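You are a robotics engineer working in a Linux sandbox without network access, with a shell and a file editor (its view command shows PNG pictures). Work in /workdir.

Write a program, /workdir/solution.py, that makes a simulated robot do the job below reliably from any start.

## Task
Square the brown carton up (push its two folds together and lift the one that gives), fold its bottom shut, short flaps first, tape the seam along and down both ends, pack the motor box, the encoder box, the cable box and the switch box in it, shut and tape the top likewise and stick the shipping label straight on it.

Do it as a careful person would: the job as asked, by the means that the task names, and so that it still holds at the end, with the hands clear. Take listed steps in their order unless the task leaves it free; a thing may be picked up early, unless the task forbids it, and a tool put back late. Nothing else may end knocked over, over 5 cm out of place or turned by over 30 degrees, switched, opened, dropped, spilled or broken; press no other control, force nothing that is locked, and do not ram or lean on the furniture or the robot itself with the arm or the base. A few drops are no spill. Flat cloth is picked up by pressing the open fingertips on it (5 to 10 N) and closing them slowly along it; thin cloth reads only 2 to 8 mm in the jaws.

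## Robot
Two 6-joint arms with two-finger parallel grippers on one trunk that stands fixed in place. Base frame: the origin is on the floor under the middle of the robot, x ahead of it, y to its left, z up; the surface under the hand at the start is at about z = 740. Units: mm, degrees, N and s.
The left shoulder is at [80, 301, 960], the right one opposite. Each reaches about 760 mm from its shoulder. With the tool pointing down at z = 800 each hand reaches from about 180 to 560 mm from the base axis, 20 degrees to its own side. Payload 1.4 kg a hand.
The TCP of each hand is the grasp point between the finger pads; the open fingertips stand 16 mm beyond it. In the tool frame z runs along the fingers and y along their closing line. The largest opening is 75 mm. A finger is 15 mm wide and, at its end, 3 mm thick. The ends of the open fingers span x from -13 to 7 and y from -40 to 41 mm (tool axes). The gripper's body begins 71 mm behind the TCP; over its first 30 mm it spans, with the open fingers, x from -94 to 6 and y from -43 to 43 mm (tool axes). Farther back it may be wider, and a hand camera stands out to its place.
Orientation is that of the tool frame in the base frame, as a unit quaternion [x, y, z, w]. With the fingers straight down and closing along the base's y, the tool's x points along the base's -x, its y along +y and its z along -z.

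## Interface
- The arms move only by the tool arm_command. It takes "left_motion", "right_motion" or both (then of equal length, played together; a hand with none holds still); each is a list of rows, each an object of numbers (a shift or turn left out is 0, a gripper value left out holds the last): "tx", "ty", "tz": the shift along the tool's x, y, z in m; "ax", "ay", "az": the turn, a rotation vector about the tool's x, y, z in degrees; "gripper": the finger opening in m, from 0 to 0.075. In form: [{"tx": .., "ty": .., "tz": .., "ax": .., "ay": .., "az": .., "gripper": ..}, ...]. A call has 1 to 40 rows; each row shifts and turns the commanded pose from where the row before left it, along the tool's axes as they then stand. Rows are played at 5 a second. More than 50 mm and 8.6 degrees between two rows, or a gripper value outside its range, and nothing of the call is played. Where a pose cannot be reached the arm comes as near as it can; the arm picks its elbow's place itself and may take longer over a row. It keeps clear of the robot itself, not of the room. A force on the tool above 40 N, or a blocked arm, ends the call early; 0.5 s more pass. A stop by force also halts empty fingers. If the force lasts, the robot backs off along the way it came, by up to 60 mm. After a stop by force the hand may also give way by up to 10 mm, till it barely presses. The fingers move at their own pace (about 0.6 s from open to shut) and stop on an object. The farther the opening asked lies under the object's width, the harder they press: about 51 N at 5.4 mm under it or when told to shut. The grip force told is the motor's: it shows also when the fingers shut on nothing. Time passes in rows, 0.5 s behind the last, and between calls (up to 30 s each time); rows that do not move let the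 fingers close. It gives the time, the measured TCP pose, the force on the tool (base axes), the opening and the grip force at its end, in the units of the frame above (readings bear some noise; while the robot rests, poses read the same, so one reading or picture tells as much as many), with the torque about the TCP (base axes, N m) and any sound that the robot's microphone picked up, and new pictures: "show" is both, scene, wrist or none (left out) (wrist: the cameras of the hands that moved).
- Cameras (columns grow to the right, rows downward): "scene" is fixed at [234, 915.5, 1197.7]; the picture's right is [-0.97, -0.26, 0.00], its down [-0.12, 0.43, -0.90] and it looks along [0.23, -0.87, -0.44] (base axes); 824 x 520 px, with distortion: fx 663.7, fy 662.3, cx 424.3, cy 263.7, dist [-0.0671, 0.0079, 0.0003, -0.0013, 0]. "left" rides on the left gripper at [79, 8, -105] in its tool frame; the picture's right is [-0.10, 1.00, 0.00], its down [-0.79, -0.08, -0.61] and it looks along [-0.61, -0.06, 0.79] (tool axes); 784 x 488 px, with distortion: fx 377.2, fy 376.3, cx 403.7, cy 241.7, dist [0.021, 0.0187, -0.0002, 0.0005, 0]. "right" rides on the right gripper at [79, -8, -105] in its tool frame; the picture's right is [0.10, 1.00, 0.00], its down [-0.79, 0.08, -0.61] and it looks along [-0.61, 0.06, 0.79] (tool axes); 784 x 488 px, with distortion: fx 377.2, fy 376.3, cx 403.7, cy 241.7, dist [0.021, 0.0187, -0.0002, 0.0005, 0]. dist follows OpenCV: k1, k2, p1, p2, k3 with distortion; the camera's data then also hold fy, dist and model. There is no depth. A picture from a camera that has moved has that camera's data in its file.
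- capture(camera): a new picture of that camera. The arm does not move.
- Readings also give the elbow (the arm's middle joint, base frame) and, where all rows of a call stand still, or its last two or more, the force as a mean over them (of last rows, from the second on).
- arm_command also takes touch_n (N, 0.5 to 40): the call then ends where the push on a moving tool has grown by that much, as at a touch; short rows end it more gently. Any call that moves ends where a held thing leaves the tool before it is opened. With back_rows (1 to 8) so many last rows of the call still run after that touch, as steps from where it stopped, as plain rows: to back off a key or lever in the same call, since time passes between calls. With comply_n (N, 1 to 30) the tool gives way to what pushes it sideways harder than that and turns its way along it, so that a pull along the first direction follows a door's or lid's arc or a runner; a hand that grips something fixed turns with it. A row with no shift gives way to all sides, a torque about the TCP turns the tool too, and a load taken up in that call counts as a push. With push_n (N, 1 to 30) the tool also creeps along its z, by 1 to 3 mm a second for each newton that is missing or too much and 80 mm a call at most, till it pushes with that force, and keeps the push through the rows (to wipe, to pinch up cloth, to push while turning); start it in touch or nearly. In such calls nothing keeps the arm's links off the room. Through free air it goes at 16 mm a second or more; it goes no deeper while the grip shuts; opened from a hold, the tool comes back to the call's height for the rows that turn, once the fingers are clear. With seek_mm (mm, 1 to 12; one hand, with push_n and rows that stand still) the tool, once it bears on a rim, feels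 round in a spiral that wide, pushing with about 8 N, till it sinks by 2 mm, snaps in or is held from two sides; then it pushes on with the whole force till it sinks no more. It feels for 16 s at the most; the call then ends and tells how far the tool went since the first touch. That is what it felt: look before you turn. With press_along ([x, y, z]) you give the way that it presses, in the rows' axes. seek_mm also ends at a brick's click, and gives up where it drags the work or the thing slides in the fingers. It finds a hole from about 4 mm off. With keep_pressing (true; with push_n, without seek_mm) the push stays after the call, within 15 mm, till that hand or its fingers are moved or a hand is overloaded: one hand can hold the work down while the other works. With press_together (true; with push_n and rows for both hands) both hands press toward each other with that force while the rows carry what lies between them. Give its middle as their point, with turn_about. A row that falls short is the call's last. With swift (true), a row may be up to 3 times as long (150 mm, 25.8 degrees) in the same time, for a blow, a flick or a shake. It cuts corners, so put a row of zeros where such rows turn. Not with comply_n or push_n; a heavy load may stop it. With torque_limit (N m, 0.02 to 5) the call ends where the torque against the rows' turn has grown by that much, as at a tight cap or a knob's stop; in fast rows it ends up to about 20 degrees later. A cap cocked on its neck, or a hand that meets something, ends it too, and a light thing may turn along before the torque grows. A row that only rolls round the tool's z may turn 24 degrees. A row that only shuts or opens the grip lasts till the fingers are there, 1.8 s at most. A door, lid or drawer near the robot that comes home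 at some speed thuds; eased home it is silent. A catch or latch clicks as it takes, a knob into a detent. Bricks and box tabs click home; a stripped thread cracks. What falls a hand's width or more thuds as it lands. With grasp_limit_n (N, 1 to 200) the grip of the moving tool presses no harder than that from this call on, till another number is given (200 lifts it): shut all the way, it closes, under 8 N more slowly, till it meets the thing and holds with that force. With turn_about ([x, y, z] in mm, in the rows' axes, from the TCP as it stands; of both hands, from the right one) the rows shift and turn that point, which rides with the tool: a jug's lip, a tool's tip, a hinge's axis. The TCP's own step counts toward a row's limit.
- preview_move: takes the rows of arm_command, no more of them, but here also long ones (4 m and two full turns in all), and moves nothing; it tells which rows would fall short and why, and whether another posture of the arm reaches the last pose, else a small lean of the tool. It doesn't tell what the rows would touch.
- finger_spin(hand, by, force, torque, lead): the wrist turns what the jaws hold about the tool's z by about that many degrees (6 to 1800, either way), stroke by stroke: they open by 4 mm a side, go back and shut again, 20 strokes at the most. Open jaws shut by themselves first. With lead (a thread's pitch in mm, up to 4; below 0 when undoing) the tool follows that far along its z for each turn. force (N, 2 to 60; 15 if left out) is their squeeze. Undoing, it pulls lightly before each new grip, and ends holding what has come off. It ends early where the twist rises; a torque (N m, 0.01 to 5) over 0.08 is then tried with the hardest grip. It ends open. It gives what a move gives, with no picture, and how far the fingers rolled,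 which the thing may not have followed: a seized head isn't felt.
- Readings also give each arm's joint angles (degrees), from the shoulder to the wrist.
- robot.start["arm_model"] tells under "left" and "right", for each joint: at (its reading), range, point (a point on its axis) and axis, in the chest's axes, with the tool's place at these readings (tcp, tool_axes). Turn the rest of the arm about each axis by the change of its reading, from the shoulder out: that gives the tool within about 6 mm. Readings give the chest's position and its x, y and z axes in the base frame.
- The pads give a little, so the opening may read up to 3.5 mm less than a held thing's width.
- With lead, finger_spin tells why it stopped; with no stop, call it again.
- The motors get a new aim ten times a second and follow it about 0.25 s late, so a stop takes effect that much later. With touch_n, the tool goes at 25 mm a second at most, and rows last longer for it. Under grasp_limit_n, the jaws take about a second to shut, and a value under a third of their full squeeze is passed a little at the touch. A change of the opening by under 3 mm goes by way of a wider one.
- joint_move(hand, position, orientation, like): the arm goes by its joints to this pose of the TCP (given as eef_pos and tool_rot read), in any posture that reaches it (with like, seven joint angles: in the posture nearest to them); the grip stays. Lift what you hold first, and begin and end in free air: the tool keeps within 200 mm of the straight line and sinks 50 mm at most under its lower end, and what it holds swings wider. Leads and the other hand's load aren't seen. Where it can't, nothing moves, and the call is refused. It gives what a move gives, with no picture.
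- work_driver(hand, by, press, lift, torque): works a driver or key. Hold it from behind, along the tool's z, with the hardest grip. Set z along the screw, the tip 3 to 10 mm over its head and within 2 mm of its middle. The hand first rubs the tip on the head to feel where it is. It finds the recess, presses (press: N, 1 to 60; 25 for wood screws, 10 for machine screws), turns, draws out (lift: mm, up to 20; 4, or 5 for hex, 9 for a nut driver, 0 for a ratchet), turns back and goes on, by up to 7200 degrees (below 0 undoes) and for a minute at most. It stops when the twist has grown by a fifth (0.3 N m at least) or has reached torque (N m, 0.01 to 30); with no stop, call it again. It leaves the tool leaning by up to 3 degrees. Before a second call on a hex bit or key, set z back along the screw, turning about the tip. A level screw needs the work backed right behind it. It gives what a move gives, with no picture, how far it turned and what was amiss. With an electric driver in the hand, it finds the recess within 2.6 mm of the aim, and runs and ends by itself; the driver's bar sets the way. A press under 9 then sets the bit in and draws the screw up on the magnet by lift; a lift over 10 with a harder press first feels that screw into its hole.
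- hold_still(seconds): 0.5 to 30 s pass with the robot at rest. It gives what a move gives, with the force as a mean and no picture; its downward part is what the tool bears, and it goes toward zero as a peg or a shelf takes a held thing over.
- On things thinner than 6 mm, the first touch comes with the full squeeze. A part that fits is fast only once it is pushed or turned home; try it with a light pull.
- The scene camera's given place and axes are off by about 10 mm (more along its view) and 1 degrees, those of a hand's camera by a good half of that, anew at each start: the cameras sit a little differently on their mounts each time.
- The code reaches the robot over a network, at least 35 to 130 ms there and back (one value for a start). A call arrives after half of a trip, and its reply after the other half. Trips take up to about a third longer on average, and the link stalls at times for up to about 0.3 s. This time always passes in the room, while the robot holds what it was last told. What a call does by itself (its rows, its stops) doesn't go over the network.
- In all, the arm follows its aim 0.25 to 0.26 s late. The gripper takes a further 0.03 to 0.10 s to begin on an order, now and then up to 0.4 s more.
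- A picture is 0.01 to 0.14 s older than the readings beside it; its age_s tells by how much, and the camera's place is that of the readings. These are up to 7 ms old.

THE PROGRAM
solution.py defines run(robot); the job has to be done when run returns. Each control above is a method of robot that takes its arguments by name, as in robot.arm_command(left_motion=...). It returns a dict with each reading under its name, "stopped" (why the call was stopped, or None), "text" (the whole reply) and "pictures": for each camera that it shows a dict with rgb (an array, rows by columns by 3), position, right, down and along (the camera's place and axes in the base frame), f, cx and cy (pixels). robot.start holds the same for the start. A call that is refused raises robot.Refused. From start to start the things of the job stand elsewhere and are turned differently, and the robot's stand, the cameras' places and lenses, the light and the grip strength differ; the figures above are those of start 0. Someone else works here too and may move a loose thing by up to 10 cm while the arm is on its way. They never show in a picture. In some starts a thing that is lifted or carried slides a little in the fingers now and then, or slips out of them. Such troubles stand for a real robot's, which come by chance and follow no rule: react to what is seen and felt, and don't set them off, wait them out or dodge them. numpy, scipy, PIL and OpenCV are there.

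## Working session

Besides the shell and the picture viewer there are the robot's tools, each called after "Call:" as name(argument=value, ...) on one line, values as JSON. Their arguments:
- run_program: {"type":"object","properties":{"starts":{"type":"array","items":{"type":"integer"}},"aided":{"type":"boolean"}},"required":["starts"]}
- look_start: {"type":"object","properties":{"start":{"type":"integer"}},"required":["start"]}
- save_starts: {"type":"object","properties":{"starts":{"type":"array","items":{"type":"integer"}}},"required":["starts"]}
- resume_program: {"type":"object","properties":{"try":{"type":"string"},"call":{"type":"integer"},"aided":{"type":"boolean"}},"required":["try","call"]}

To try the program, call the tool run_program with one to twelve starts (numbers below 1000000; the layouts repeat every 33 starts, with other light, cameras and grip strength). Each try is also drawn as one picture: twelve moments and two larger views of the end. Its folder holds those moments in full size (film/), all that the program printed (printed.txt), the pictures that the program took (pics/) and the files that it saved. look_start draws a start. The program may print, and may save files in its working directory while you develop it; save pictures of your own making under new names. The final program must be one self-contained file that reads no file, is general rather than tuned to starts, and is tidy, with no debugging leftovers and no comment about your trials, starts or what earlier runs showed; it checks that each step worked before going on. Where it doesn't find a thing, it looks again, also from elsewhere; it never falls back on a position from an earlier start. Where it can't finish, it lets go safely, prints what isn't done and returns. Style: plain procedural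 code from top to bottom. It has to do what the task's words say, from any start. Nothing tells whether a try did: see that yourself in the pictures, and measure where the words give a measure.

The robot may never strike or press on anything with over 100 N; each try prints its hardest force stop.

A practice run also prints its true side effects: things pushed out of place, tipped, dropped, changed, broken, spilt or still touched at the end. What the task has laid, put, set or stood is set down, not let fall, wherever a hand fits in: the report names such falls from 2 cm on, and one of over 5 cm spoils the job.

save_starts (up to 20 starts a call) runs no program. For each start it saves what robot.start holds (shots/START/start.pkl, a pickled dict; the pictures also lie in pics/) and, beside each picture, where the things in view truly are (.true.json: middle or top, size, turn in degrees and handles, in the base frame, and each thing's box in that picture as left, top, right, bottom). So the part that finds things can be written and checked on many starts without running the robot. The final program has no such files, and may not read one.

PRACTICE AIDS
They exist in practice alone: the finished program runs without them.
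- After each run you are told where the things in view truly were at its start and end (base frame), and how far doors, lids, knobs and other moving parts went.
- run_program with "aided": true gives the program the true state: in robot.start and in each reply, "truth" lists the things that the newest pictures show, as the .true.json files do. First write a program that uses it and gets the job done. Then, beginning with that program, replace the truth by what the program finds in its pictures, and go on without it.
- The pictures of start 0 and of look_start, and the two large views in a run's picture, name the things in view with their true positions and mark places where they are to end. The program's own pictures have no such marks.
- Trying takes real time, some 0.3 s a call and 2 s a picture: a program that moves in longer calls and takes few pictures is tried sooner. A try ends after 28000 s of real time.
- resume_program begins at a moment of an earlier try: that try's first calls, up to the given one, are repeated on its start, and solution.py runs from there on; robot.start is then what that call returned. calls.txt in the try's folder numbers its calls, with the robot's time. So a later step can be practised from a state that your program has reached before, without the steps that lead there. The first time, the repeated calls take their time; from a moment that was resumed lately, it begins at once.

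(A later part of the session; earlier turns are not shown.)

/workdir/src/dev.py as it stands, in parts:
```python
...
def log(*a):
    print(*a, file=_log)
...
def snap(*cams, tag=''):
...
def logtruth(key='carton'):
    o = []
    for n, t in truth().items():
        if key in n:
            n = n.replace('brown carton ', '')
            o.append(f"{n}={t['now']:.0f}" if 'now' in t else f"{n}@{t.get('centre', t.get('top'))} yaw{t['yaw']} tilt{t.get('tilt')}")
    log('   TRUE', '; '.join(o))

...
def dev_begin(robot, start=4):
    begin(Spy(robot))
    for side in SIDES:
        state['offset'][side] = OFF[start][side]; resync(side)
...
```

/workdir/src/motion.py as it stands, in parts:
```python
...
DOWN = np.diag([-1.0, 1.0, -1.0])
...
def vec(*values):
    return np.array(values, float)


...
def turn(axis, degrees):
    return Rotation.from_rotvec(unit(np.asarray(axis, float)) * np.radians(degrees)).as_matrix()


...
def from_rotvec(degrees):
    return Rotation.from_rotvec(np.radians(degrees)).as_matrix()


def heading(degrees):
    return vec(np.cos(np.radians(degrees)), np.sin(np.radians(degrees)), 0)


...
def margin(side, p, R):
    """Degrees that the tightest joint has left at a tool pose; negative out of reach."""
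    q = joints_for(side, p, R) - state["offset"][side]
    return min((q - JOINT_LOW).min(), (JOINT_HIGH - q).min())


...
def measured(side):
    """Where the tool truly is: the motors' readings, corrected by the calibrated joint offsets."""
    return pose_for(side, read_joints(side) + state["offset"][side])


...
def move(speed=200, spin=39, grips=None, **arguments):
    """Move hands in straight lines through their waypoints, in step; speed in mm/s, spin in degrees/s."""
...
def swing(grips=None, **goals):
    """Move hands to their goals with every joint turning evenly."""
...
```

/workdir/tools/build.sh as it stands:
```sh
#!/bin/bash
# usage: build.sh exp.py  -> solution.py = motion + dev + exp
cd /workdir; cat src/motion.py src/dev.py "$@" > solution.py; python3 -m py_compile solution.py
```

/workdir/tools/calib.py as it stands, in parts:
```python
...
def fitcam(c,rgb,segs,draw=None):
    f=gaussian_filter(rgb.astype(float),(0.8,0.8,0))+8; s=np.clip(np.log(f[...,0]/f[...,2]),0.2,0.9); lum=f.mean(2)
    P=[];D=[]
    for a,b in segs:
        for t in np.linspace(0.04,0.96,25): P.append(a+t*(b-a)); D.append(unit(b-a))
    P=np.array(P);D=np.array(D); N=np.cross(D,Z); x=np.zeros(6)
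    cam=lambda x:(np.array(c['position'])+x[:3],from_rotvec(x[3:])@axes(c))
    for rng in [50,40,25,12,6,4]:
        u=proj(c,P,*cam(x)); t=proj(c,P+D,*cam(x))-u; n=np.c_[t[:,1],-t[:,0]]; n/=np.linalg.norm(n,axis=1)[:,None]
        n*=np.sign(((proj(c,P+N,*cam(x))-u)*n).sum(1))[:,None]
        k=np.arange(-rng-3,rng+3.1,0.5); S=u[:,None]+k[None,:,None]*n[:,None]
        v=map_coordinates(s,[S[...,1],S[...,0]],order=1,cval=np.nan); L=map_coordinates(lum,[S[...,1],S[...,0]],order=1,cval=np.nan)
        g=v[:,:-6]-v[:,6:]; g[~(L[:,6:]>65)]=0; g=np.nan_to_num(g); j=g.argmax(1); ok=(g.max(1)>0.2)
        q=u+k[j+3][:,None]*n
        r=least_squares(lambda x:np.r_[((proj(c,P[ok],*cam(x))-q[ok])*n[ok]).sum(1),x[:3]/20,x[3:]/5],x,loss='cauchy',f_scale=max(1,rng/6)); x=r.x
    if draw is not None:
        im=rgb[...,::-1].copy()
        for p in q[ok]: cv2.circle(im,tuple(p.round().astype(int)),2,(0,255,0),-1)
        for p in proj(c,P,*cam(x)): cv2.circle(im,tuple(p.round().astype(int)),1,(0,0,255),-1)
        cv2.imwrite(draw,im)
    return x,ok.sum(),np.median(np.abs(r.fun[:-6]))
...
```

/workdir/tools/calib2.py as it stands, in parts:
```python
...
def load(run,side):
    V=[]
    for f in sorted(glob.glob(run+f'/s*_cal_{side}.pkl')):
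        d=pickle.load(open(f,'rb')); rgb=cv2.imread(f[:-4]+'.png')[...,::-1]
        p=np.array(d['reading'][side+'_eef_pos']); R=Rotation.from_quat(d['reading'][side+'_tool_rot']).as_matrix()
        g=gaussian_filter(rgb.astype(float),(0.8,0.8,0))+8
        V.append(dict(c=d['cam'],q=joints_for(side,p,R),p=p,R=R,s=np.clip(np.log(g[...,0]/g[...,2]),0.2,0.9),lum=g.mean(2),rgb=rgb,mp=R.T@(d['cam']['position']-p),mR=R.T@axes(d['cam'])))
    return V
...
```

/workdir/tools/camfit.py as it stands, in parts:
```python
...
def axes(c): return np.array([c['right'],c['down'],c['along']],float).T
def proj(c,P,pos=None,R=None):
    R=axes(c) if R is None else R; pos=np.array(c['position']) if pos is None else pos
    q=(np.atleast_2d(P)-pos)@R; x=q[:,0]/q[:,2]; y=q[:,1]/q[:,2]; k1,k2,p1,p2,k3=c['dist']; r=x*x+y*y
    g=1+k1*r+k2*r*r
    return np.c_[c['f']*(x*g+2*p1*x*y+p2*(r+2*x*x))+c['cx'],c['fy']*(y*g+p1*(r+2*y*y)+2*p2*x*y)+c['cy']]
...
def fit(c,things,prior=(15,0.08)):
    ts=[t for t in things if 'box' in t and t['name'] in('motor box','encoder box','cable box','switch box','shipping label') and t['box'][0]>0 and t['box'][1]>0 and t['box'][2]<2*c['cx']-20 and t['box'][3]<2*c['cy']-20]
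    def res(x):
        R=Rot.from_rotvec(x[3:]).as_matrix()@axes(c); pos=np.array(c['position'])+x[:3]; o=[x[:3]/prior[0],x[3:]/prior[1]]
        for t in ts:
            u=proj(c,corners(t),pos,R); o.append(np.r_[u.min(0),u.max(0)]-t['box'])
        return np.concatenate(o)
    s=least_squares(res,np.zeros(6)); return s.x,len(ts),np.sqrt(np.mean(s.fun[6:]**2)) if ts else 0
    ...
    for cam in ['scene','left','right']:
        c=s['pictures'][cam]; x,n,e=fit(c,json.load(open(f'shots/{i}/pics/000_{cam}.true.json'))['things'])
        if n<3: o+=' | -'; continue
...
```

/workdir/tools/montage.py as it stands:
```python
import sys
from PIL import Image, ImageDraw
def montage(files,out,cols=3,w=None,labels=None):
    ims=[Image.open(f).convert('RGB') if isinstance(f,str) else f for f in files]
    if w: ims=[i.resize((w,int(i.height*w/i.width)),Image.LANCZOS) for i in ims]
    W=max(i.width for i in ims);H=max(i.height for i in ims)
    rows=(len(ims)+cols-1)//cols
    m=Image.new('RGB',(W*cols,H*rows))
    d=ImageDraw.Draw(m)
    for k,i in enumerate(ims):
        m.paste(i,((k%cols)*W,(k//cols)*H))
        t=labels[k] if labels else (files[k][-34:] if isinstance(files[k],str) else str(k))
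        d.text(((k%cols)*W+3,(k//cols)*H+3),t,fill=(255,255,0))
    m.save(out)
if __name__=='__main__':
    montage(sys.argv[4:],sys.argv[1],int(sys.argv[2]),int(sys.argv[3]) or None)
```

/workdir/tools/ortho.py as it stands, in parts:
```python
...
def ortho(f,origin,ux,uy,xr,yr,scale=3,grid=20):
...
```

View /tmp/a.png

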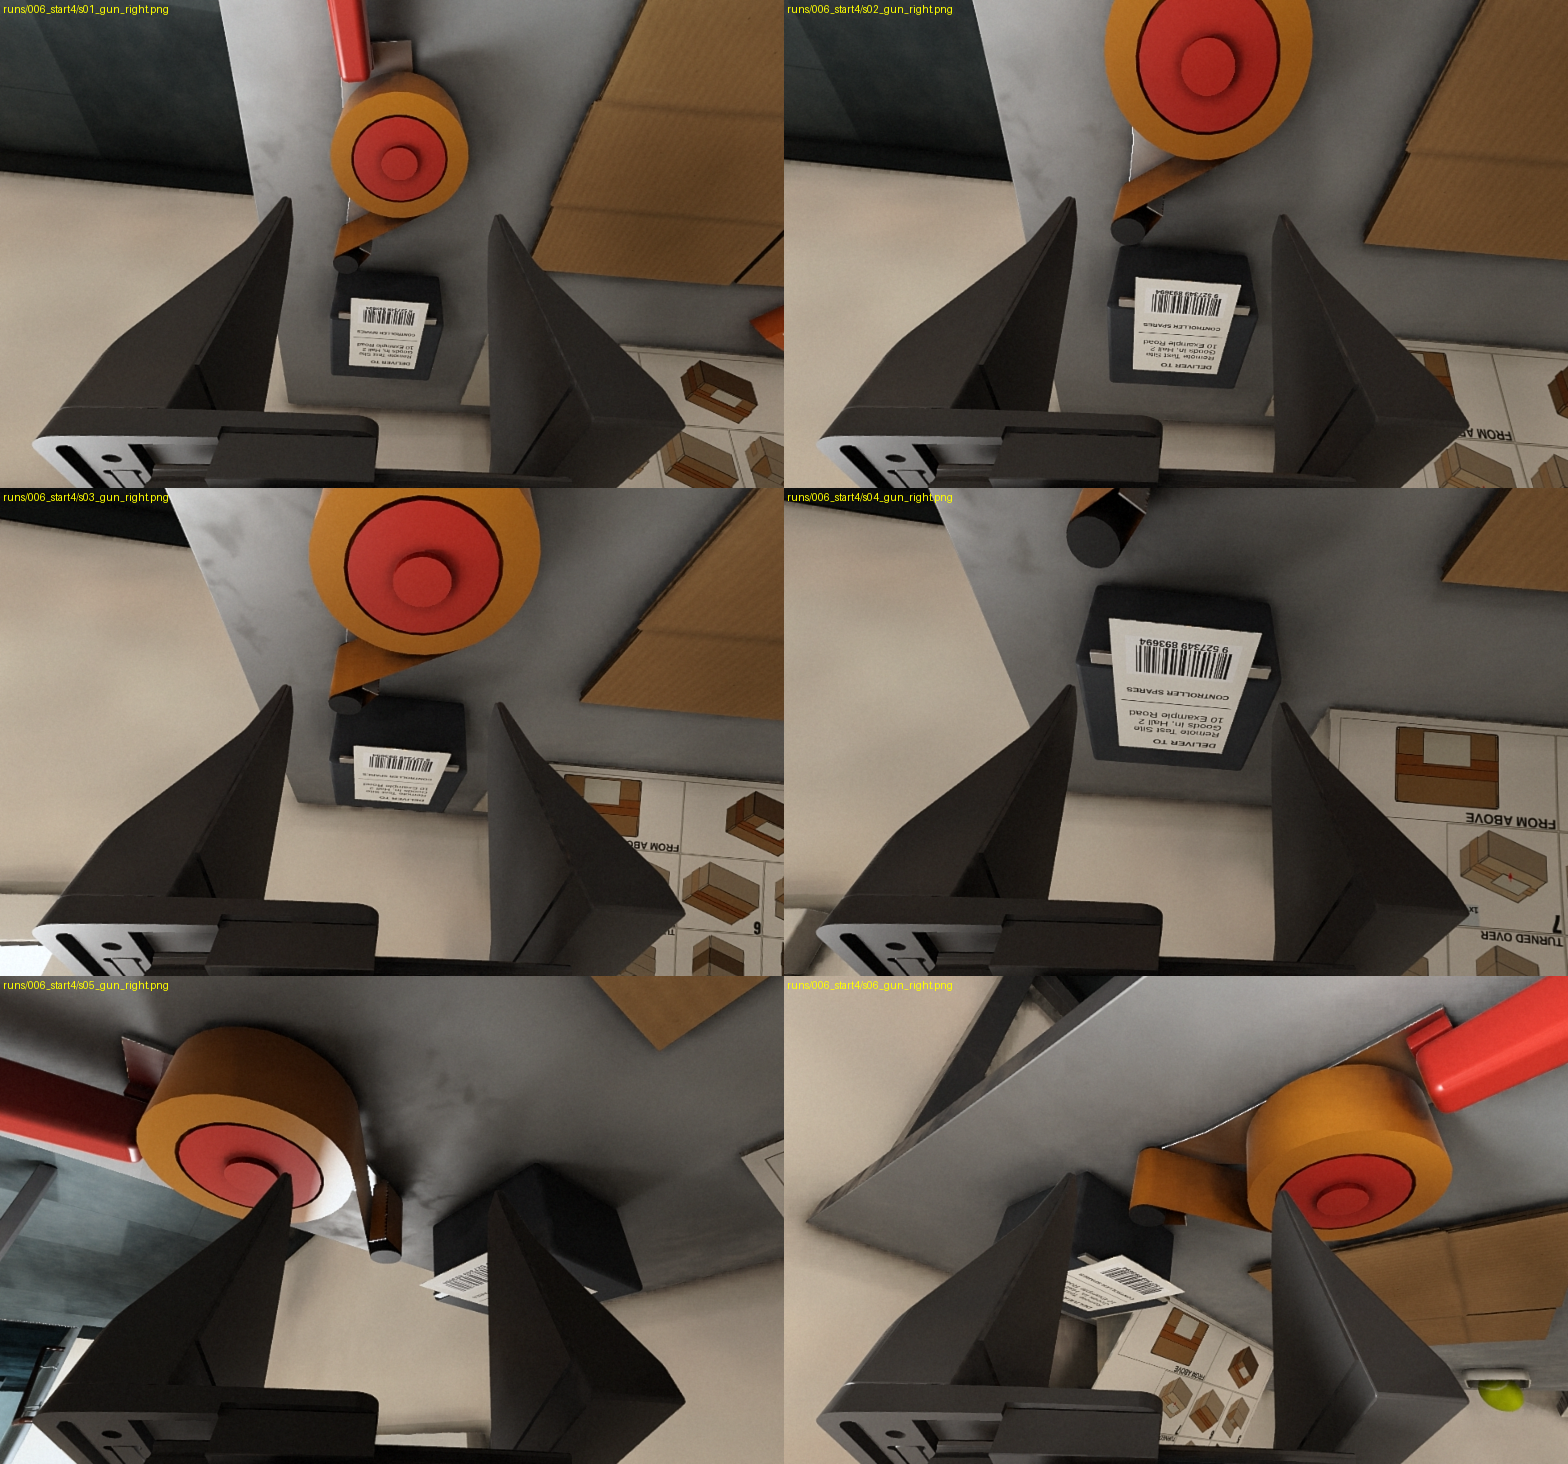

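```bash
cd /workdir/tools; python3 - <<'E'
from ortho import *
R='../runs/006_start4/'
a=ortho(R+'s01_gun_right.png',vec(0,0,794),X,Y,(300,700),(-420,-270),4)
b=ortho(R+'s02_gun_right.png',vec(0,0,794),X,Y,(300,700),(-420,-270),4)
c=ortho(R+'s04_gun_right.png',vec(0,0,815),X,Y,(520,720),(-410,-260),4)
d=ortho(R+'s05_gun_right.png',vec(0,0,794),X,Y,(400,600),(-420,-270),4)
cv2.imwrite('/tmp/a.png',np.vstack([a,b,np.hstack([c,d])]))
for f in ['s04_gun_right','s01_gun_right']:
  for t in pickle.load(open(R+f+'.pkl','rb'))['truth']:
    if 'feeder' in t['name'] or 'gun' in t['name'] or 'label' in t['name']: print(t)
E
```

```text
{'name': 'shipping label', 'centre': [625.0, -335.0, 815.0], 'size': [76.0, 114.0, 0.0], 'yaw': -90.0, 'tilt': 0, 'foot_top_z': [814.0, 816.0]}
{'name': 'label feeder', 'centre': [651.0, -335.0, 777.0], 'size': [120.0, 118.0, 75.0], 'yaw': -90.0, 'tilt': 0, 'foot_top_z': [740.0, 815.0]}
{'name': 'red tape gun', 'centre': [394.0, -356.0, 769.0], 'size': [307.0, 125.0, 58.0], 'yaw': 10.0, 'tilt': 0, 'foot_top_z': [740.0, 798.0], 'handles': [[305.0, -389.0, 769.0]]}
{'name': 'shipping label', 'centre': [625.0, -335.0, 815.0], 'size': [76.0, 114.0, 0.0], 'yaw': -90.0, 'tilt': 0, 'foot_top_z': [814.0, 816.0]}
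{'name': 'red tape gun', 'centre': [394.0, -356.0, 769.0], 'size': [307.0, 125.0, 58.0], 'yaw': 10.0, 'tilt': 0, 'foot_top_z': [740.0, 798.0], 'handles': [[305.0, -389.0, 769.0]]}
{'name': 'label feeder', 'centre': [651.0, -335.0, 777.0], 'size': [120.0, 118.0, 75.0], 'yaw': -90.0, 'tilt': 0, 'foot_top_z': [740.0, 815.0]}
```

View /tmp/a.png

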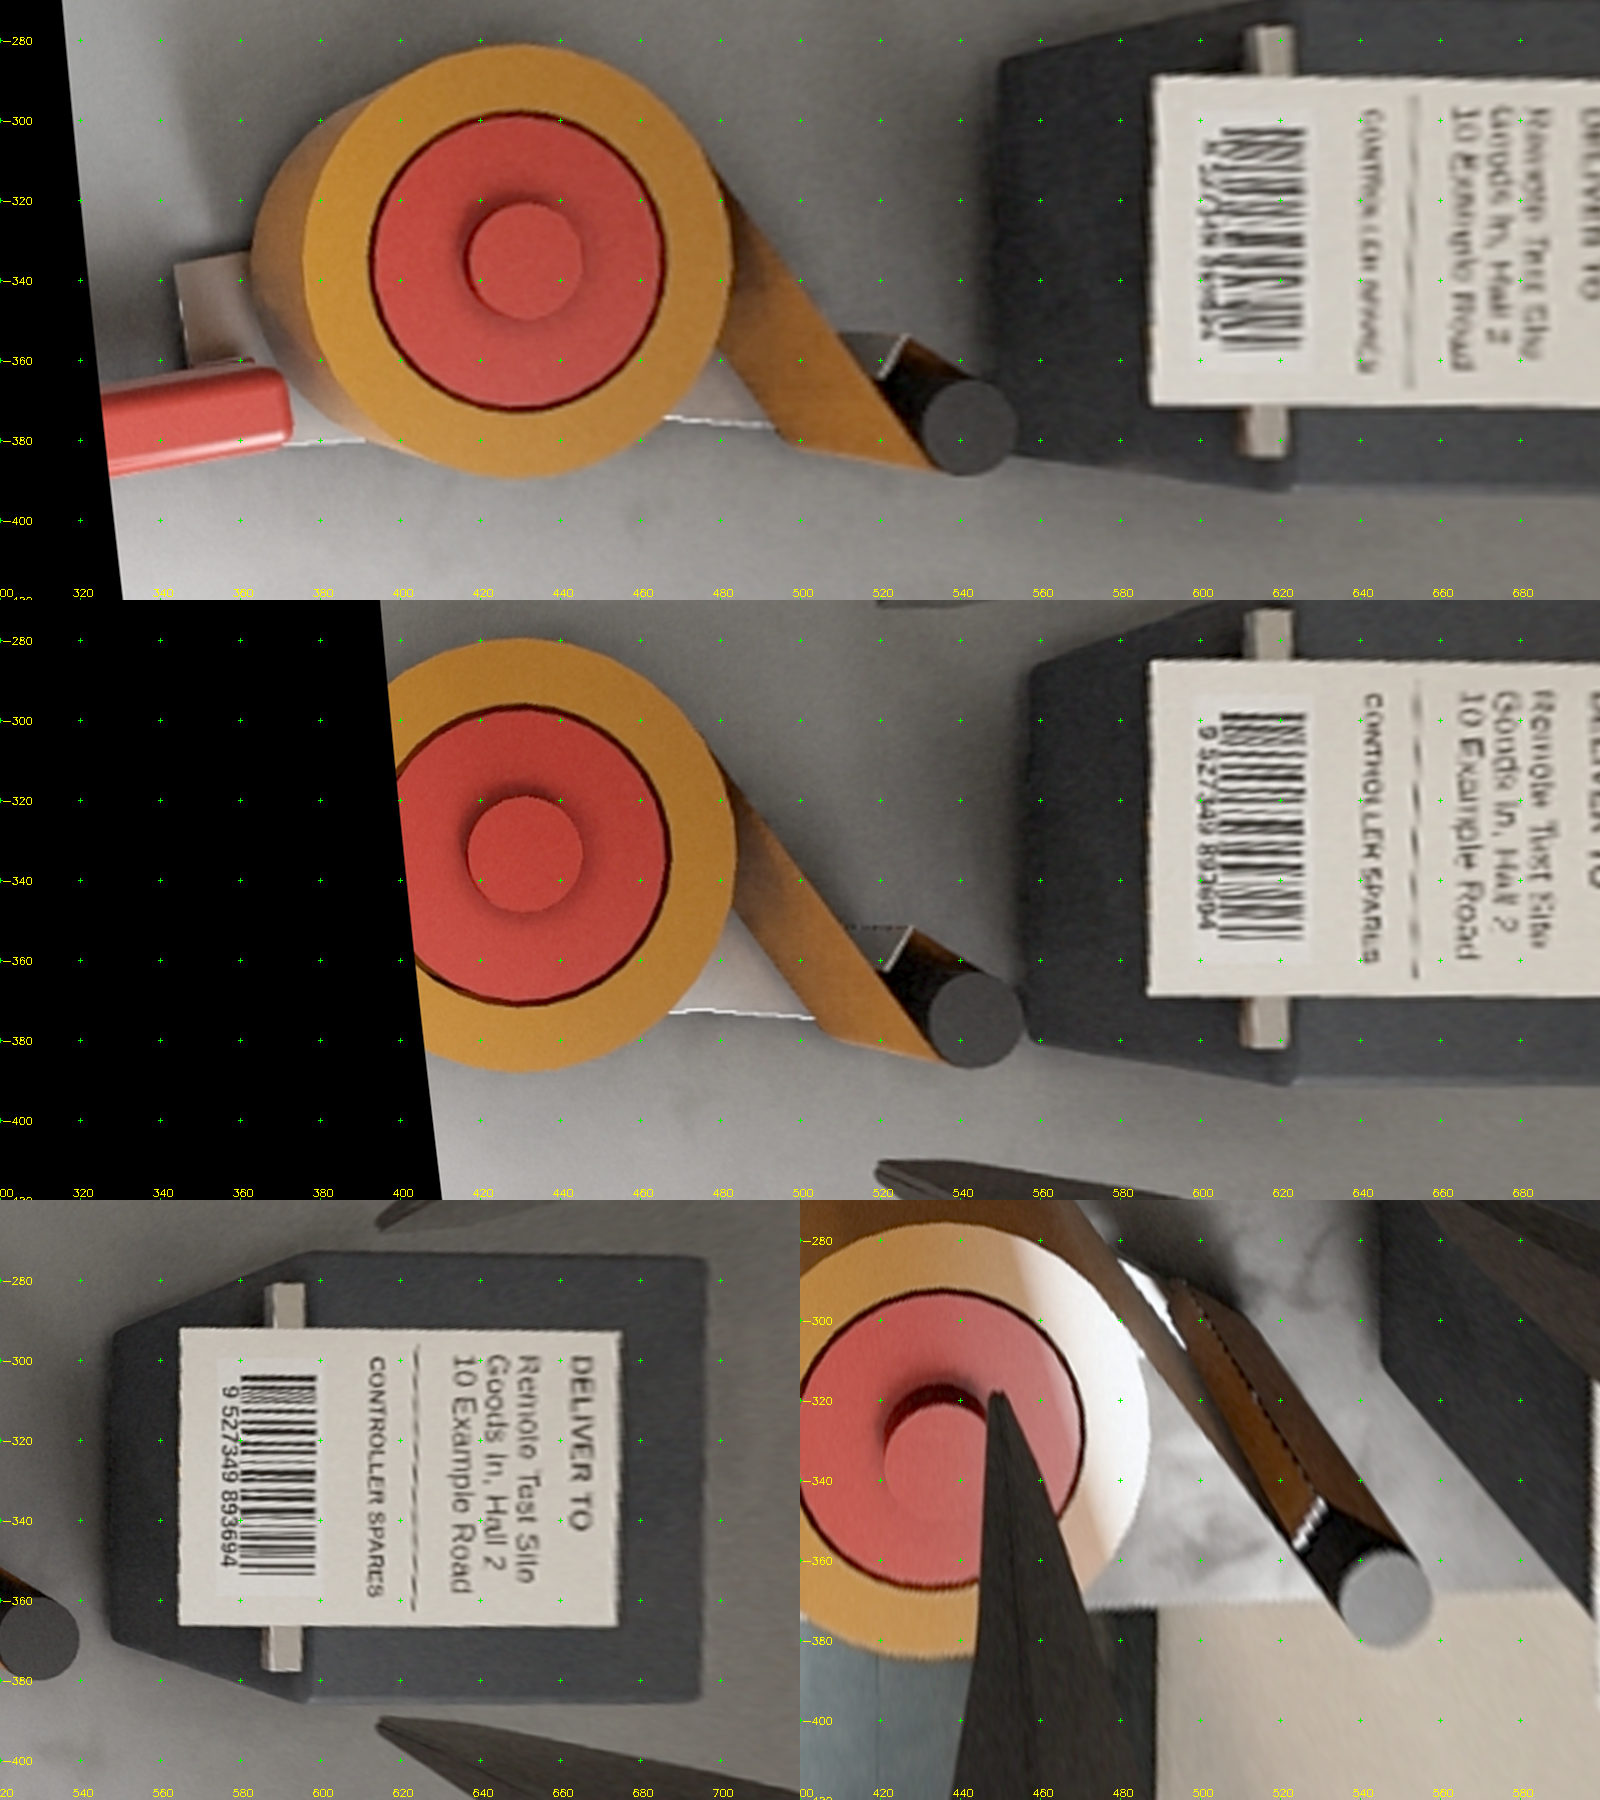

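```bash
cd /workdir/tools; cat > iksearch.py <<'E'
import sys; sys.path.insert(0,'/workdir/src')
from motion import *
np.set_printoptions(precision=0, suppress=True, linewidth=200)
def gun_to_tool(tau,a0,flip=False,dn=-8):
    z=np.sin(np.radians(tau))*X-np.cos(np.radians(tau))*Z; y=-Y if flip else Y
    return vec(a0,0,dn)-vec(235,-33.5,0), np.column_stack([np.cross(y,z),y,z])
def gunR(t,phi):
    c,s=np.cos(np.radians(phi)),np.sin(np.radians(phi)); a=-c*Z-s*t; b=s*Z-c*t
    return np.column_stack([a,b,np.cross(a,b)])
PATH=[(-150,-50,3),(-132,0,3),(-120,12,5),(-40,12,25),(40,12,45),(120,12,55),(132,-55,55),(140,-55,30)]
def poses(c,psi,top,tau,a0,flip=False):
    t=heading(psi); gp,gR=gun_to_tool(tau,a0,flip)
    return [(vec(c[0],c[1],top+h)+s*t+gunR(t,phi)@gp, gunR(t,phi)@gR) for s,h,phi in PATH]
if __name__=='__main__':
  for flip in [False,True]:
    for tau in [0,15,30,45]:
      for psi in range(60,301,20):
        best=[]
        for cx in range(280,521,40):
          for cy in range(-200,161,40):
            m=min(margin('right',*p) for top in (848,932) for p in poses((cx,cy),psi,top,tau,20,flip))
            best.append((m,cx,cy))
        best.sort(reverse=True)
        if best[0][0]>0: print(flip,tau,psi,[(round(m),x,y) for m,x,y in best[:4]],sum(b[0]>3 for b in best))
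E
time python3 iksearch.py
```

```text
True 0 60 [(4, 400, -200), (3, 360, -200), (-2, 360, -160), (-8, 320, -200)] 2
True 0 80 [(27, 520, -200), (21, 480, -200), (20, 480, -160), (13, 440, -200)] 15
True 0 100 [(35, 520, -160), (34, 520, -120), (33, 520, -80), (33, 480, -160)] 36
True 0 120 [(40, 520, 0), (38, 480, 40), (37, 480, 0), (35, 440, 40)] 54
True 0 140 [(44, 440, 160), (42, 400, 160), (41, 480, 160), (40, 520, 120)] 56
True 0 160 [(27, 280, 160), (25, 320, 160), (24, 360, 160), (24, 440, 160)] 27
True 0 180 [(10, 280, 160), (8, 320, 160), (8, 360, 160), (5, 280, 120)] 5
True 15 100 [(28, 520, -200), (26, 520, -160), (24, 480, -200), (22, 480, -160)] 19
True 15 120 [(39, 520, -160), (38, 520, -200), (37, 520, -120), (36, 480, -200)] 41
True 15 140 [(44, 480, 0), (43, 480, 40), (39, 480, -40), (39, 440, -40)] 61
True 15 160 [(43, 360, 120), (41, 320, 160), (39, 320, 120), (38, 360, 80)] 37
True 15 180 [(30, 280, 120), (26, 280, 160), (24, 280, 80), (20, 320, 80)] 10
True 30 120 [(27, 520, -120), (26, 480, -200), (26, 520, -160), (25, 480, -160)] 20
True 30 140 [(29, 440, -120), (29, 440, -80), (29, 440, -40), (27, 440, 0)] 33
True 30 160 [(28, 320, 80), (27, 360, -40), (27, 360, 0), (26, 320, 40)] 22
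True 30 180 [(16, 280, 0), (13, 280, 40), (9, 280, -40), (0, 280, -80)] 3
True 45 120 [(8, 440, -200), (-4, 400, -200), (-12, 440, -160), (-14, 480, -160)] 1
True 45 140 [(6, 360, -160), (5, 360, -120), (1, 360, -80), (0, 360, -200)] 2
True 45 160 [(6, 280, 0), (6, 280, 40), (3, 280, -40), (-2, 280, -80)] 3
real	0m14.849s
user	0m14.967s
sys	0m0.048s
```

```bash
cd /workdir/tools; cat > iks2.py <<'E'
from iksearch import *
import iksearch
from scipy.optimize import differential_evolution
for name,tops,f0,f1 in [('both',(848,932),12,47),('top',(848,),3,55),('top narrow',(848,),12,47),('bottom',(932,),12,47)]:
    iksearch.PATH=[(-140,-45,f0),(-132,0,f0),(-40,12,25),(120,12,f1),(132,-50,f1),(135,-50,33)]
    f=lambda x:-min(margin('right',*p) for top in tops for p in poses(x[:2],x[2],top,x[3],x[4]))
    for seed in (0,1):
        r=differential_evolution(f,[(270,520),(-300,200),(0,360),(-45,52),(-40,35)],seed=seed,maxiter=40,popsize=15,polish=False)
        print(name,round(-r.fun),r.x)
E
time python3 iks2.py
```

```text
both 2 [ 425. -262.  162.   13.   31.]
both 4 [349. -86. 192.   8.  33.]
top 7 [ 274. -287.  131.   14.   33.]
top 8 [ 272. -288.  131.   11.   33.]
top narrow 10 [ 375. -100.  192.   17.   32.]
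top narrow 10 [ 423. -187.  173.   20.  -36.]
bottom 13 [ 406. -209.  168.   17.   33.]
bottom 12 [ 388. -137.  180.   14.   20.]
real	0m24.099s
user	0m24.163s
sys	0m0.048s
```

```bash
cd /workdir
cat > exp/e4.py <<'E'
def side_tilt(deg):
    """camera toward the robot, fingers leaning toward +y by deg"""
    return turn(X, deg) @ DOWN
def tip(p, R): return (np.asarray(p,float) - 16*R[:,2], R)
def run(robot):
    dev_begin(robot)
    RL, RR = side_tilt(-40), side_tilt(52)
    x = 430
    log(margin('left',*tip((x,235,745),RL)), margin('right',*tip((x,-195,745),RR)))
    swing(left=tip((x,240,830),RL), right=tip((x,-200,830),RR), grips={'left':0,'right':0})
    move(left=tip((x,236,755),RL), right=tip((x,-198,755),RR))
    move(left=tip((x,236,730),RL), touch_n=4)
    move(right=tip((x,-198,730),RR), touch_n=4)
    zl = measured('left')[0][2]+16*RL[2,2]; zr = measured('right')[0][2]+16*RR[2,2]; log('tips', zl, zr)
    move(left=tip((x,227,zl+1),RL), right=tip((x,-174,zr+1),RR), speed=30)
    snap('scene','right','left',tag='in'); logtruth()
    def P(th):
        t=np.radians(th); k=np.clip((th-40)/50,0,1)
        return tip((x,-15-170*np.cos(t)+11*(1-k)-4*k, zr+1+170*np.sin(t)-25*k),RR)
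    last=0
    for th in (15,35,60,90,105):
        move(right=[P(a) for a in range(last+5,th+1,5)], speed=80); last=th
        snap('scene',tag=f'a{th}'); logtruth()
    move(right=[P(a) for a in range(100,59,-5)], speed=80)
    snap('scene',tag='rel'); logtruth()
E
tools/build.sh exp/e4.py
cat > tools/last.sh <<'E'
#!/bin/bash
# show log of last run and montage of its snaps: last.sh cols width [glob]
cd /workdir; R=${RUN:-$(ls -d runs/* | tail -1)}; echo $R; cut -c1-${CUT:-260} $R/log.txt | grep -v '^snap' | tail -${TAIL:-60}; cat $R/printed.txt | tail -8; python3 tools/montage.py /tmp/a.png ${1:-3} ${2:-600} $R/${3:-s*}.png
E
chmod +x tools/last.sh
```

```text
(no output)
```

Call:
run_program(starts=[4], aided=true)

```text
start 4: the program ran to its end; ended at 17 s after 20 calls; force stops 0; side effects: none; picture: runs/007_start4/film.png
truly, at the start (base frame, mm): brown carton middle [430.0, 105.0, 742.0], turned -90.0 degrees; motor box middle [492.0, 329.0, 760.0], turned -51.0 degrees; brown carton inside top [385.0, 105.0, 828.0], turned -90.0 degrees; encoder box middle [512.0, 459.0, 757.0], turned -89.0 degrees; cable box middle [634.0, 184.0, 754.0], turned -118.0 degrees; switch box middle [625.0, 440.0, 755.0], turned 146.0 degrees; shipping label middle [625.0, -335.0, 815.0], turned -90.0 degrees; tennis ball middle [360.0, 500.0, 777.0], turned -90.0 degrees; brown carton back bottom flap middle [336.0, -65.0, 752.0], turned to 0.0 degrees (shut 90.0, open 0.0); brown carton right bottom flap middle [340.0, -100.0, 745.0], turned to -0.0 degrees (shut 90.0, open 0.0); white dish middle [360.0, 500.0, 751.0], turned -90.0 degrees; brown carton back wall middle [430.0, -65.0, 752.0], turned to 178.0 degrees (shut 90.0, open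 0.0); brown carton front bottom flap middle [336.0, 105.0, 742.0], turned to 0.0 degrees (shut 90.0, open 0.0); brown carton right wall middle [430.0, -100.0, 745.0], turned to 2.0 degrees (shut 90.0, open 0.0); blue shorts middle [26.0, 643.0, 766.0], its own corners (two of the hem, then the upper outer ends) [[76.0, 628.0, 741.0], [-6.0, 598.0, 741.0], [-17.0, 655.0, 761.0], [-9.0, 674.0, 741.0]], the middle of its top edge [-56.0, 623.0, 759.0], 28% lying open; brown carton left bottom flap middle [340.0, 140.0, 749.0], turned to 0.0 degrees (shut 90.0, open 0.0)
truly, at the end (base frame, mm): brown carton middle [430.0, 105.0, 742.0], turned -90.0 degrees; motor box middle [492.0, 329.0, 760.0], turned -51.0 degrees; brown carton inside top [385.0, 105.0, 828.0], turned -90.0 degrees; cable box middle [634.0, 184.0, 754.0], turned -118.0 degrees; switch box middle [625.0, 440.0, 755.0], turned 146.0 degrees; shipping label middle [625.0, -335.0, 815.0], turned -90.0 degrees; brown carton left wall middle [430.0, 140.0, 749.0], turned to 2.0 degrees (shut 90.0, open 0.0); brown carton left bottom flap middle [340.0, 140.0, 749.0], turned to 0.0 degrees (shut 90.0, open 0.0); brown carton left top flap middle [520.0, 140.0, 749.0], turned to 0.0 degrees (shut 90.0, open 0.0); brown carton front bottom flap middle [336.0, 105.0, 742.0], turned to 0.0 degrees (shut 90.0, open 0.0); brown carton front top flap middle [524.0, 105.0, 742.0], turned to 0.0 degrees (shut 90.0, open 0.0); brown carton back wall middle [430.0, -65.0, 752.0], turned to 178.0 degrees (shut 90.0, open 0.0); brown carton right wall middle [430.0, -100.0, 745.0], turned to 2.0 degrees (shut 90.0, open 0.0); brown carton back bottom flap middle [336.0, -65.0, 752.0], turned to 0.0 degrees (shut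 90.0, open 0.0); brown carton right bottom flap middle [340.0, -100.0, 745.0], turned to -0.0 degrees (shut 90.0, open 0.0); brown carton right top flap middle [520.0, -100.0, 745.0], turned to -0.0 degrees (shut 90.0, open 0.0)
truly, parts that move: brown carton back bottom flap turns from 90 (shut) to 0 (open) degrees: 0 at the start, 0 to 0 on the way, 0 at the end; brown carton right bottom flap turns from 90 (shut) to 0 (open) degrees: -0 at the start, -0 to -0 on the way, -0 at the end; brown carton back wall turns from 90 (shut) to 0 (open) degrees: 178 at the start, 178 to 178 on the way, 178 at the end; brown carton front bottom flap turns from 90 (shut) to 0 (open) degrees: 0 at the start, 0 to 0 on the way, 0 at the end; brown carton right wall turns from 90 (shut) to 0 (open) degrees: 2 at the start, 2 to 2 on the way, 2 at the end; brown carton left bottom flap turns from 90 (shut) to 0 (open) degrees: 0 at the start, 0 to 0 on the way, 0 at the end; brown carton left wall turns from 90 (shut) to 0 (open) degrees: 2 at the start, 2 to 2 on the way, 2 at the end; brown carton left top flap turns from 90 (shut) to 0 (open) degrees: 0 at the start, 0 to 0 on the way, 0 at the end
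```

```bash
/workdir/tools/last.sh
```

```text
runs/007_start4
44.173183791472454 39.21646134955954
#1 t=2.6 rt=4  L[429.1 251.  843.9] e[-0.9  0.7  1.6] F[3.5 1.4 0. ] w0.0 R[ 429.9 -212.3  842.9] e[-0.1  0.3  3.1] F[ 3.5 -1.  -0.7] w0.0  
#2 t=3.5 rt=5  L[429.6 249.3 769.5] e[-0.4  3.   2.2] F[ 0.7 -0.3  1.8] w0.0 R[ 431.  -209.6  775.3] e[ 1.   1.  10.4] F[-2.   1.7  5.9] w0.0  
#3 t=4.7 rt=8 {'touch_n': 4} L[427.3 247.9 762.5] e[-2.7  1.6 20.2] F[ 0.9 -0.2 -1. ] w0.0 STOP stopped in row 1 (left hand): the force on the tool changed by as much as was asked; the commanded pose now lies on the row's line, as far along as the tool got sto
#4 t=5.8 rt=10 {'touch_n': 4} R[ 431.2 -208.3  778.7] e[ 1.2  2.3 38.8] F[ 1.9 -1.5  0. ] w0.0 STOP stopped in row 1 (right hand): the force on the tool changed by as much as was asked; the commanded pose now lies on the row's line, as far along as the tool go
tips 750.979768732231 768.8437859274609
#5 t=7.1 rt=13  L[427.2 239.4 764.2] e[-2.8  2.2 -0. ] F[ 1.9  0.4 -0.3] w0.0 R[ 428.4 -187.8  775.5] e[-1.6 -1.2 -4.2] F[ 1.5 -0.5 -2. ] w0.0  
   TRUE brown carton@[430.0, 105.0, 742.0] yaw-90.0 tilt0; inside@[385.0, 105.0, 828.0] yaw-90.0 tiltNone; right wall=2; left wall=2; right bottom flap=-0; back wall=178; left bottom flap=0; left top flap=0; back bottom flap=0; front bottom flap=0; back top fl
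#9 t=8.5 rt=19  R[ 429.6 -181.6  819. ] e[-0.4 -0.7 -4.7] F[ 1.5  0.6 -0.9] w0.0  
   TRUE brown carton@[430.0, 105.0, 742.0] yaw-90.0 tilt0; inside@[385.0, 105.0, 828.0] yaw-90.0 tiltNone; left wall=2; right wall=2; left bottom flap=0; left top flap=0; back wall=178; right bottom flap=-0; right top flap=-0; front bottom flap=0; back bottom 
#11 t=9.9 rt=22  R[ 427.9 -157.2  871.7] e[-2.1 -1.3 -5.5] F[ 0.7 -0.9 -1.1] w0.0  
   TRUE brown carton@[430.0, 105.0, 742.0] yaw-90.0 tilt0; inside@[385.0, 105.0, 828.0] yaw-90.0 tiltNone; left wall=2; left bottom flap=0; left top flap=0; right wall=2; back wall=178; front bottom flap=0; right bottom flap=-0; right top flap=-0; back bottom 
#13 t=11.6 rt=26  R[ 427.2 -109.   910.6] e[-2.8 -1.4 -6.3] F[-0.1 -1.4  0.1] w0.0  
   TRUE brown carton@[430.0, 105.0, 742.0] yaw-90.0 tilt0; inside@[385.0, 105.0, 828.0] yaw-90.0 tiltNone; left wall=2; left bottom flap=0; left top flap=0; front bottom flap=0; back wall=178; right wall=2; right bottom flap=-0; back bottom flap=0; right top f
#15 t=13.4 rt=30  R[427.1 -32.9 924.8] e[-2.9 -1.3  0.2] F[ 0.7 -0.8  1. ] w0.0  
   TRUE brown carton@[430.0, 105.0, 742.0] yaw-90.0 tilt0; inside@[385.0, 105.0, 828.0] yaw-90.0 tiltNone; left wall=2; left bottom flap=0; left top flap=0; front bottom flap=0; back wall=178; right wall=2; back bottom flap=0; back top flap=0; right bottom fla
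#17 t=14.6 rt=33  R[427.1  11.5 918.3] e[-2.9 -0.9 -0.6] F[ 0.4 -0.5 -0.7] w0.0  
   TRUE brown carton@[430.0, 105.0, 742.0] yaw-90.0 tilt0; inside@[385.0, 105.0, 828.0] yaw-90.0 tiltNone; left wall=2; left bottom flap=0; left top flap=0; front bottom flap=0; back wall=178; back bottom flap=0; right wall=2; back top flap=0; right bottom fla
#19 t=17.1 rt=37  R[ 428.4 -106.8  915.5] e[-1.6  0.9 -1.4] F[2.5 1.2 0.5] w0.0  
   TRUE brown carton@[430.0, 105.0, 742.0] yaw-90.0 tilt0; inside@[385.0, 105.0, 828.0] yaw-90.0 tiltNone; left wall=2; left bottom flap=0; left top flap=0; front bottom flap=0; back wall=178; right wall=2; back bottom flap=0; right bottom flap=-0; right top f
```

View /tmp/a.png

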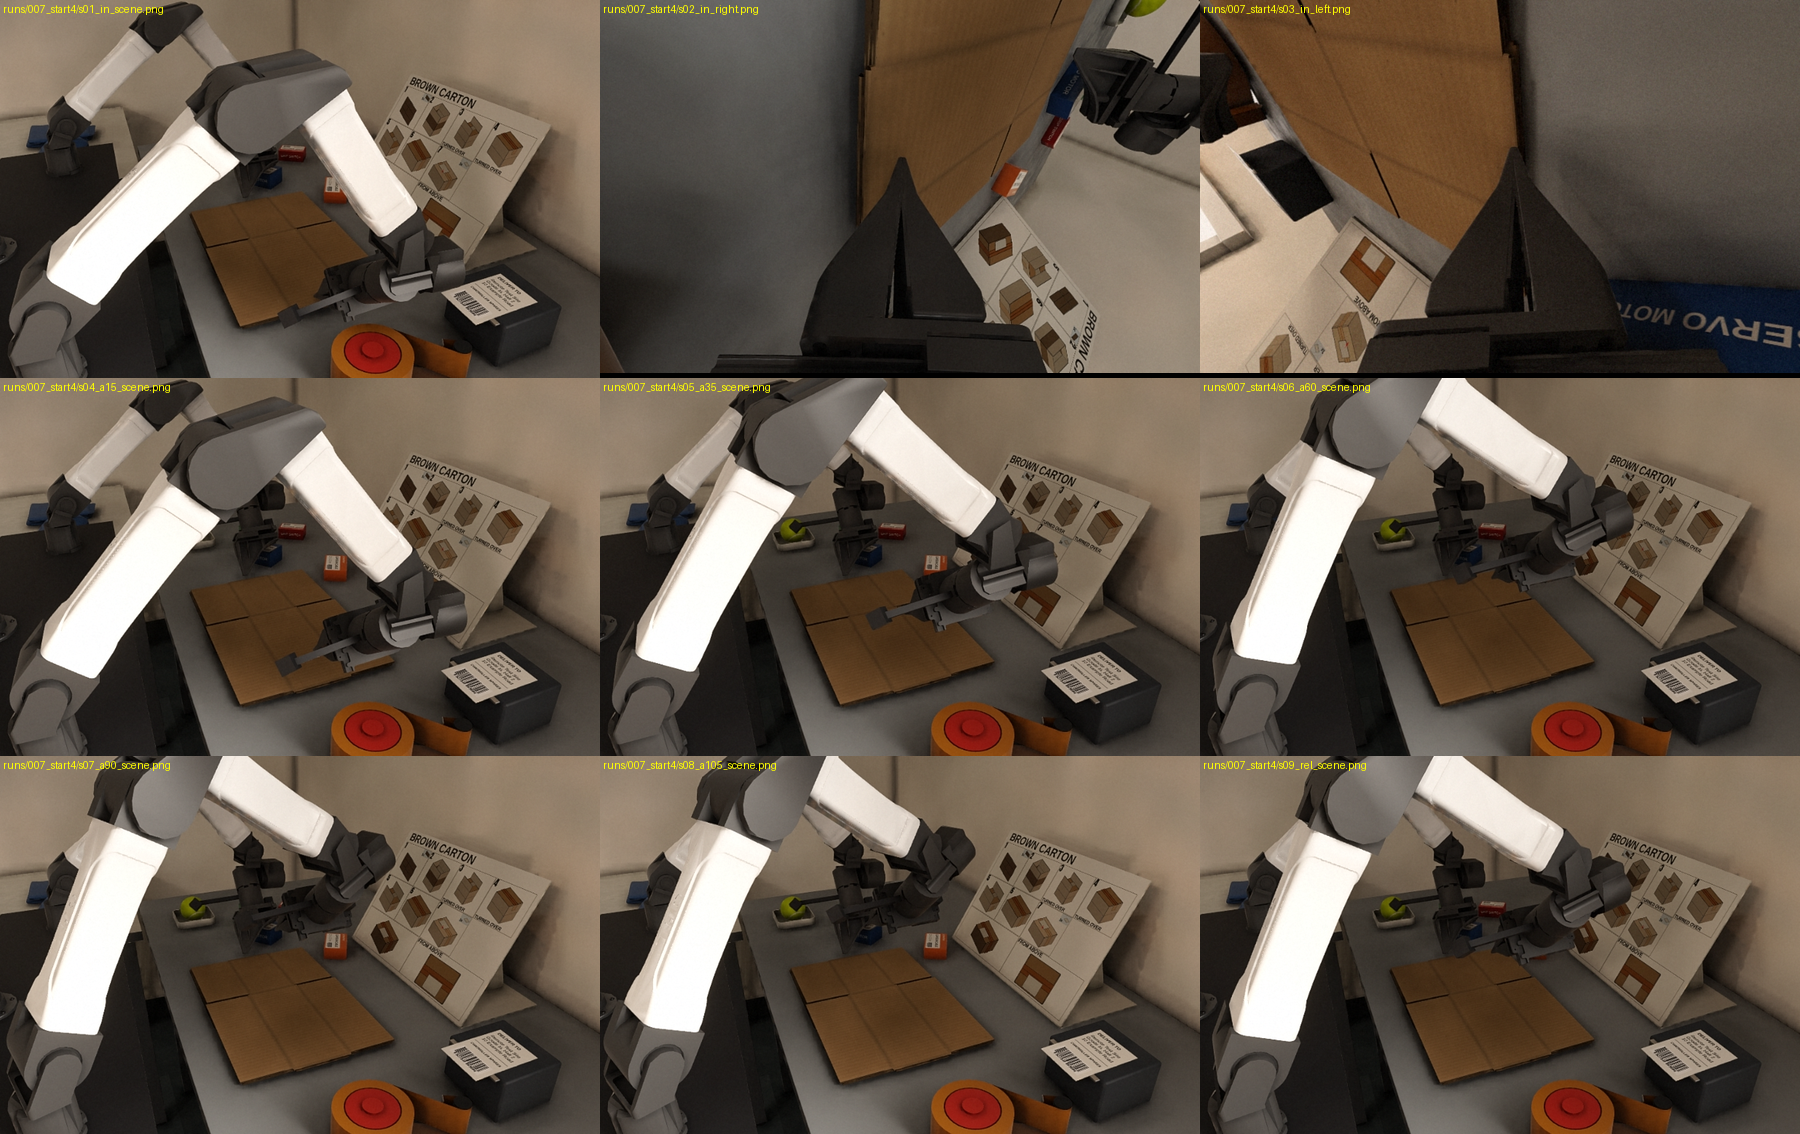

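```bash
cd /workdir/tools; cat > tops.py <<'E'
from calib import *
from camfit import fit
tiles=[]
for i in range(33):
    s=pickle.load(open(f'../shots/{i}/start.pkl','rb')); c=s['pictures']['scene']
    x,n,e=fit(c,json.load(open(f'../shots/{i}/pics/000_scene.true.json'))['things'])
    if e>1.2: x=x*0
    pos=c['position']+x[:3]; R=Rotation.from_rotvec(x[3:]).as_matrix()@axes(c)
    gy,gx=np.meshgrid(np.arange(650,-650,-3.3),np.arange(900,50,-3.3))
    u=proj(c,np.c_[gx.ravel(),gy.ravel(),np.full(gx.size,745)],pos,R).astype(np.float32)
    o=cv2.remap(c['rgb'][...,::-1].copy(),u[:,0].reshape(gx.shape),u[:,1].reshape(gx.shape),cv2.INTER_LINEAR); o=(255*(o/255)**0.7).astype(np.uint8)
    for X_ in range(200,900,200):
        for Y_ in range(-600,601,200): cv2.drawMarker(o,(int((650-Y_)/3.3),int((900-X_)/3.3)),(255,255,0) if Y_==0 and X_==400 else (0,255,0),0,7)
    cv2.putText(o,str(i),(3,14),0,0.55,(0,255,255),2); tiles.append(o)
tiles+= [tiles[0]*0]*2
cv2.imwrite('/tmp/a.png',np.vstack([np.hstack(tiles[r*5:r*5+5]) for r in range(7)]))
E
python3 tops.py
```

```text
(no output)
```

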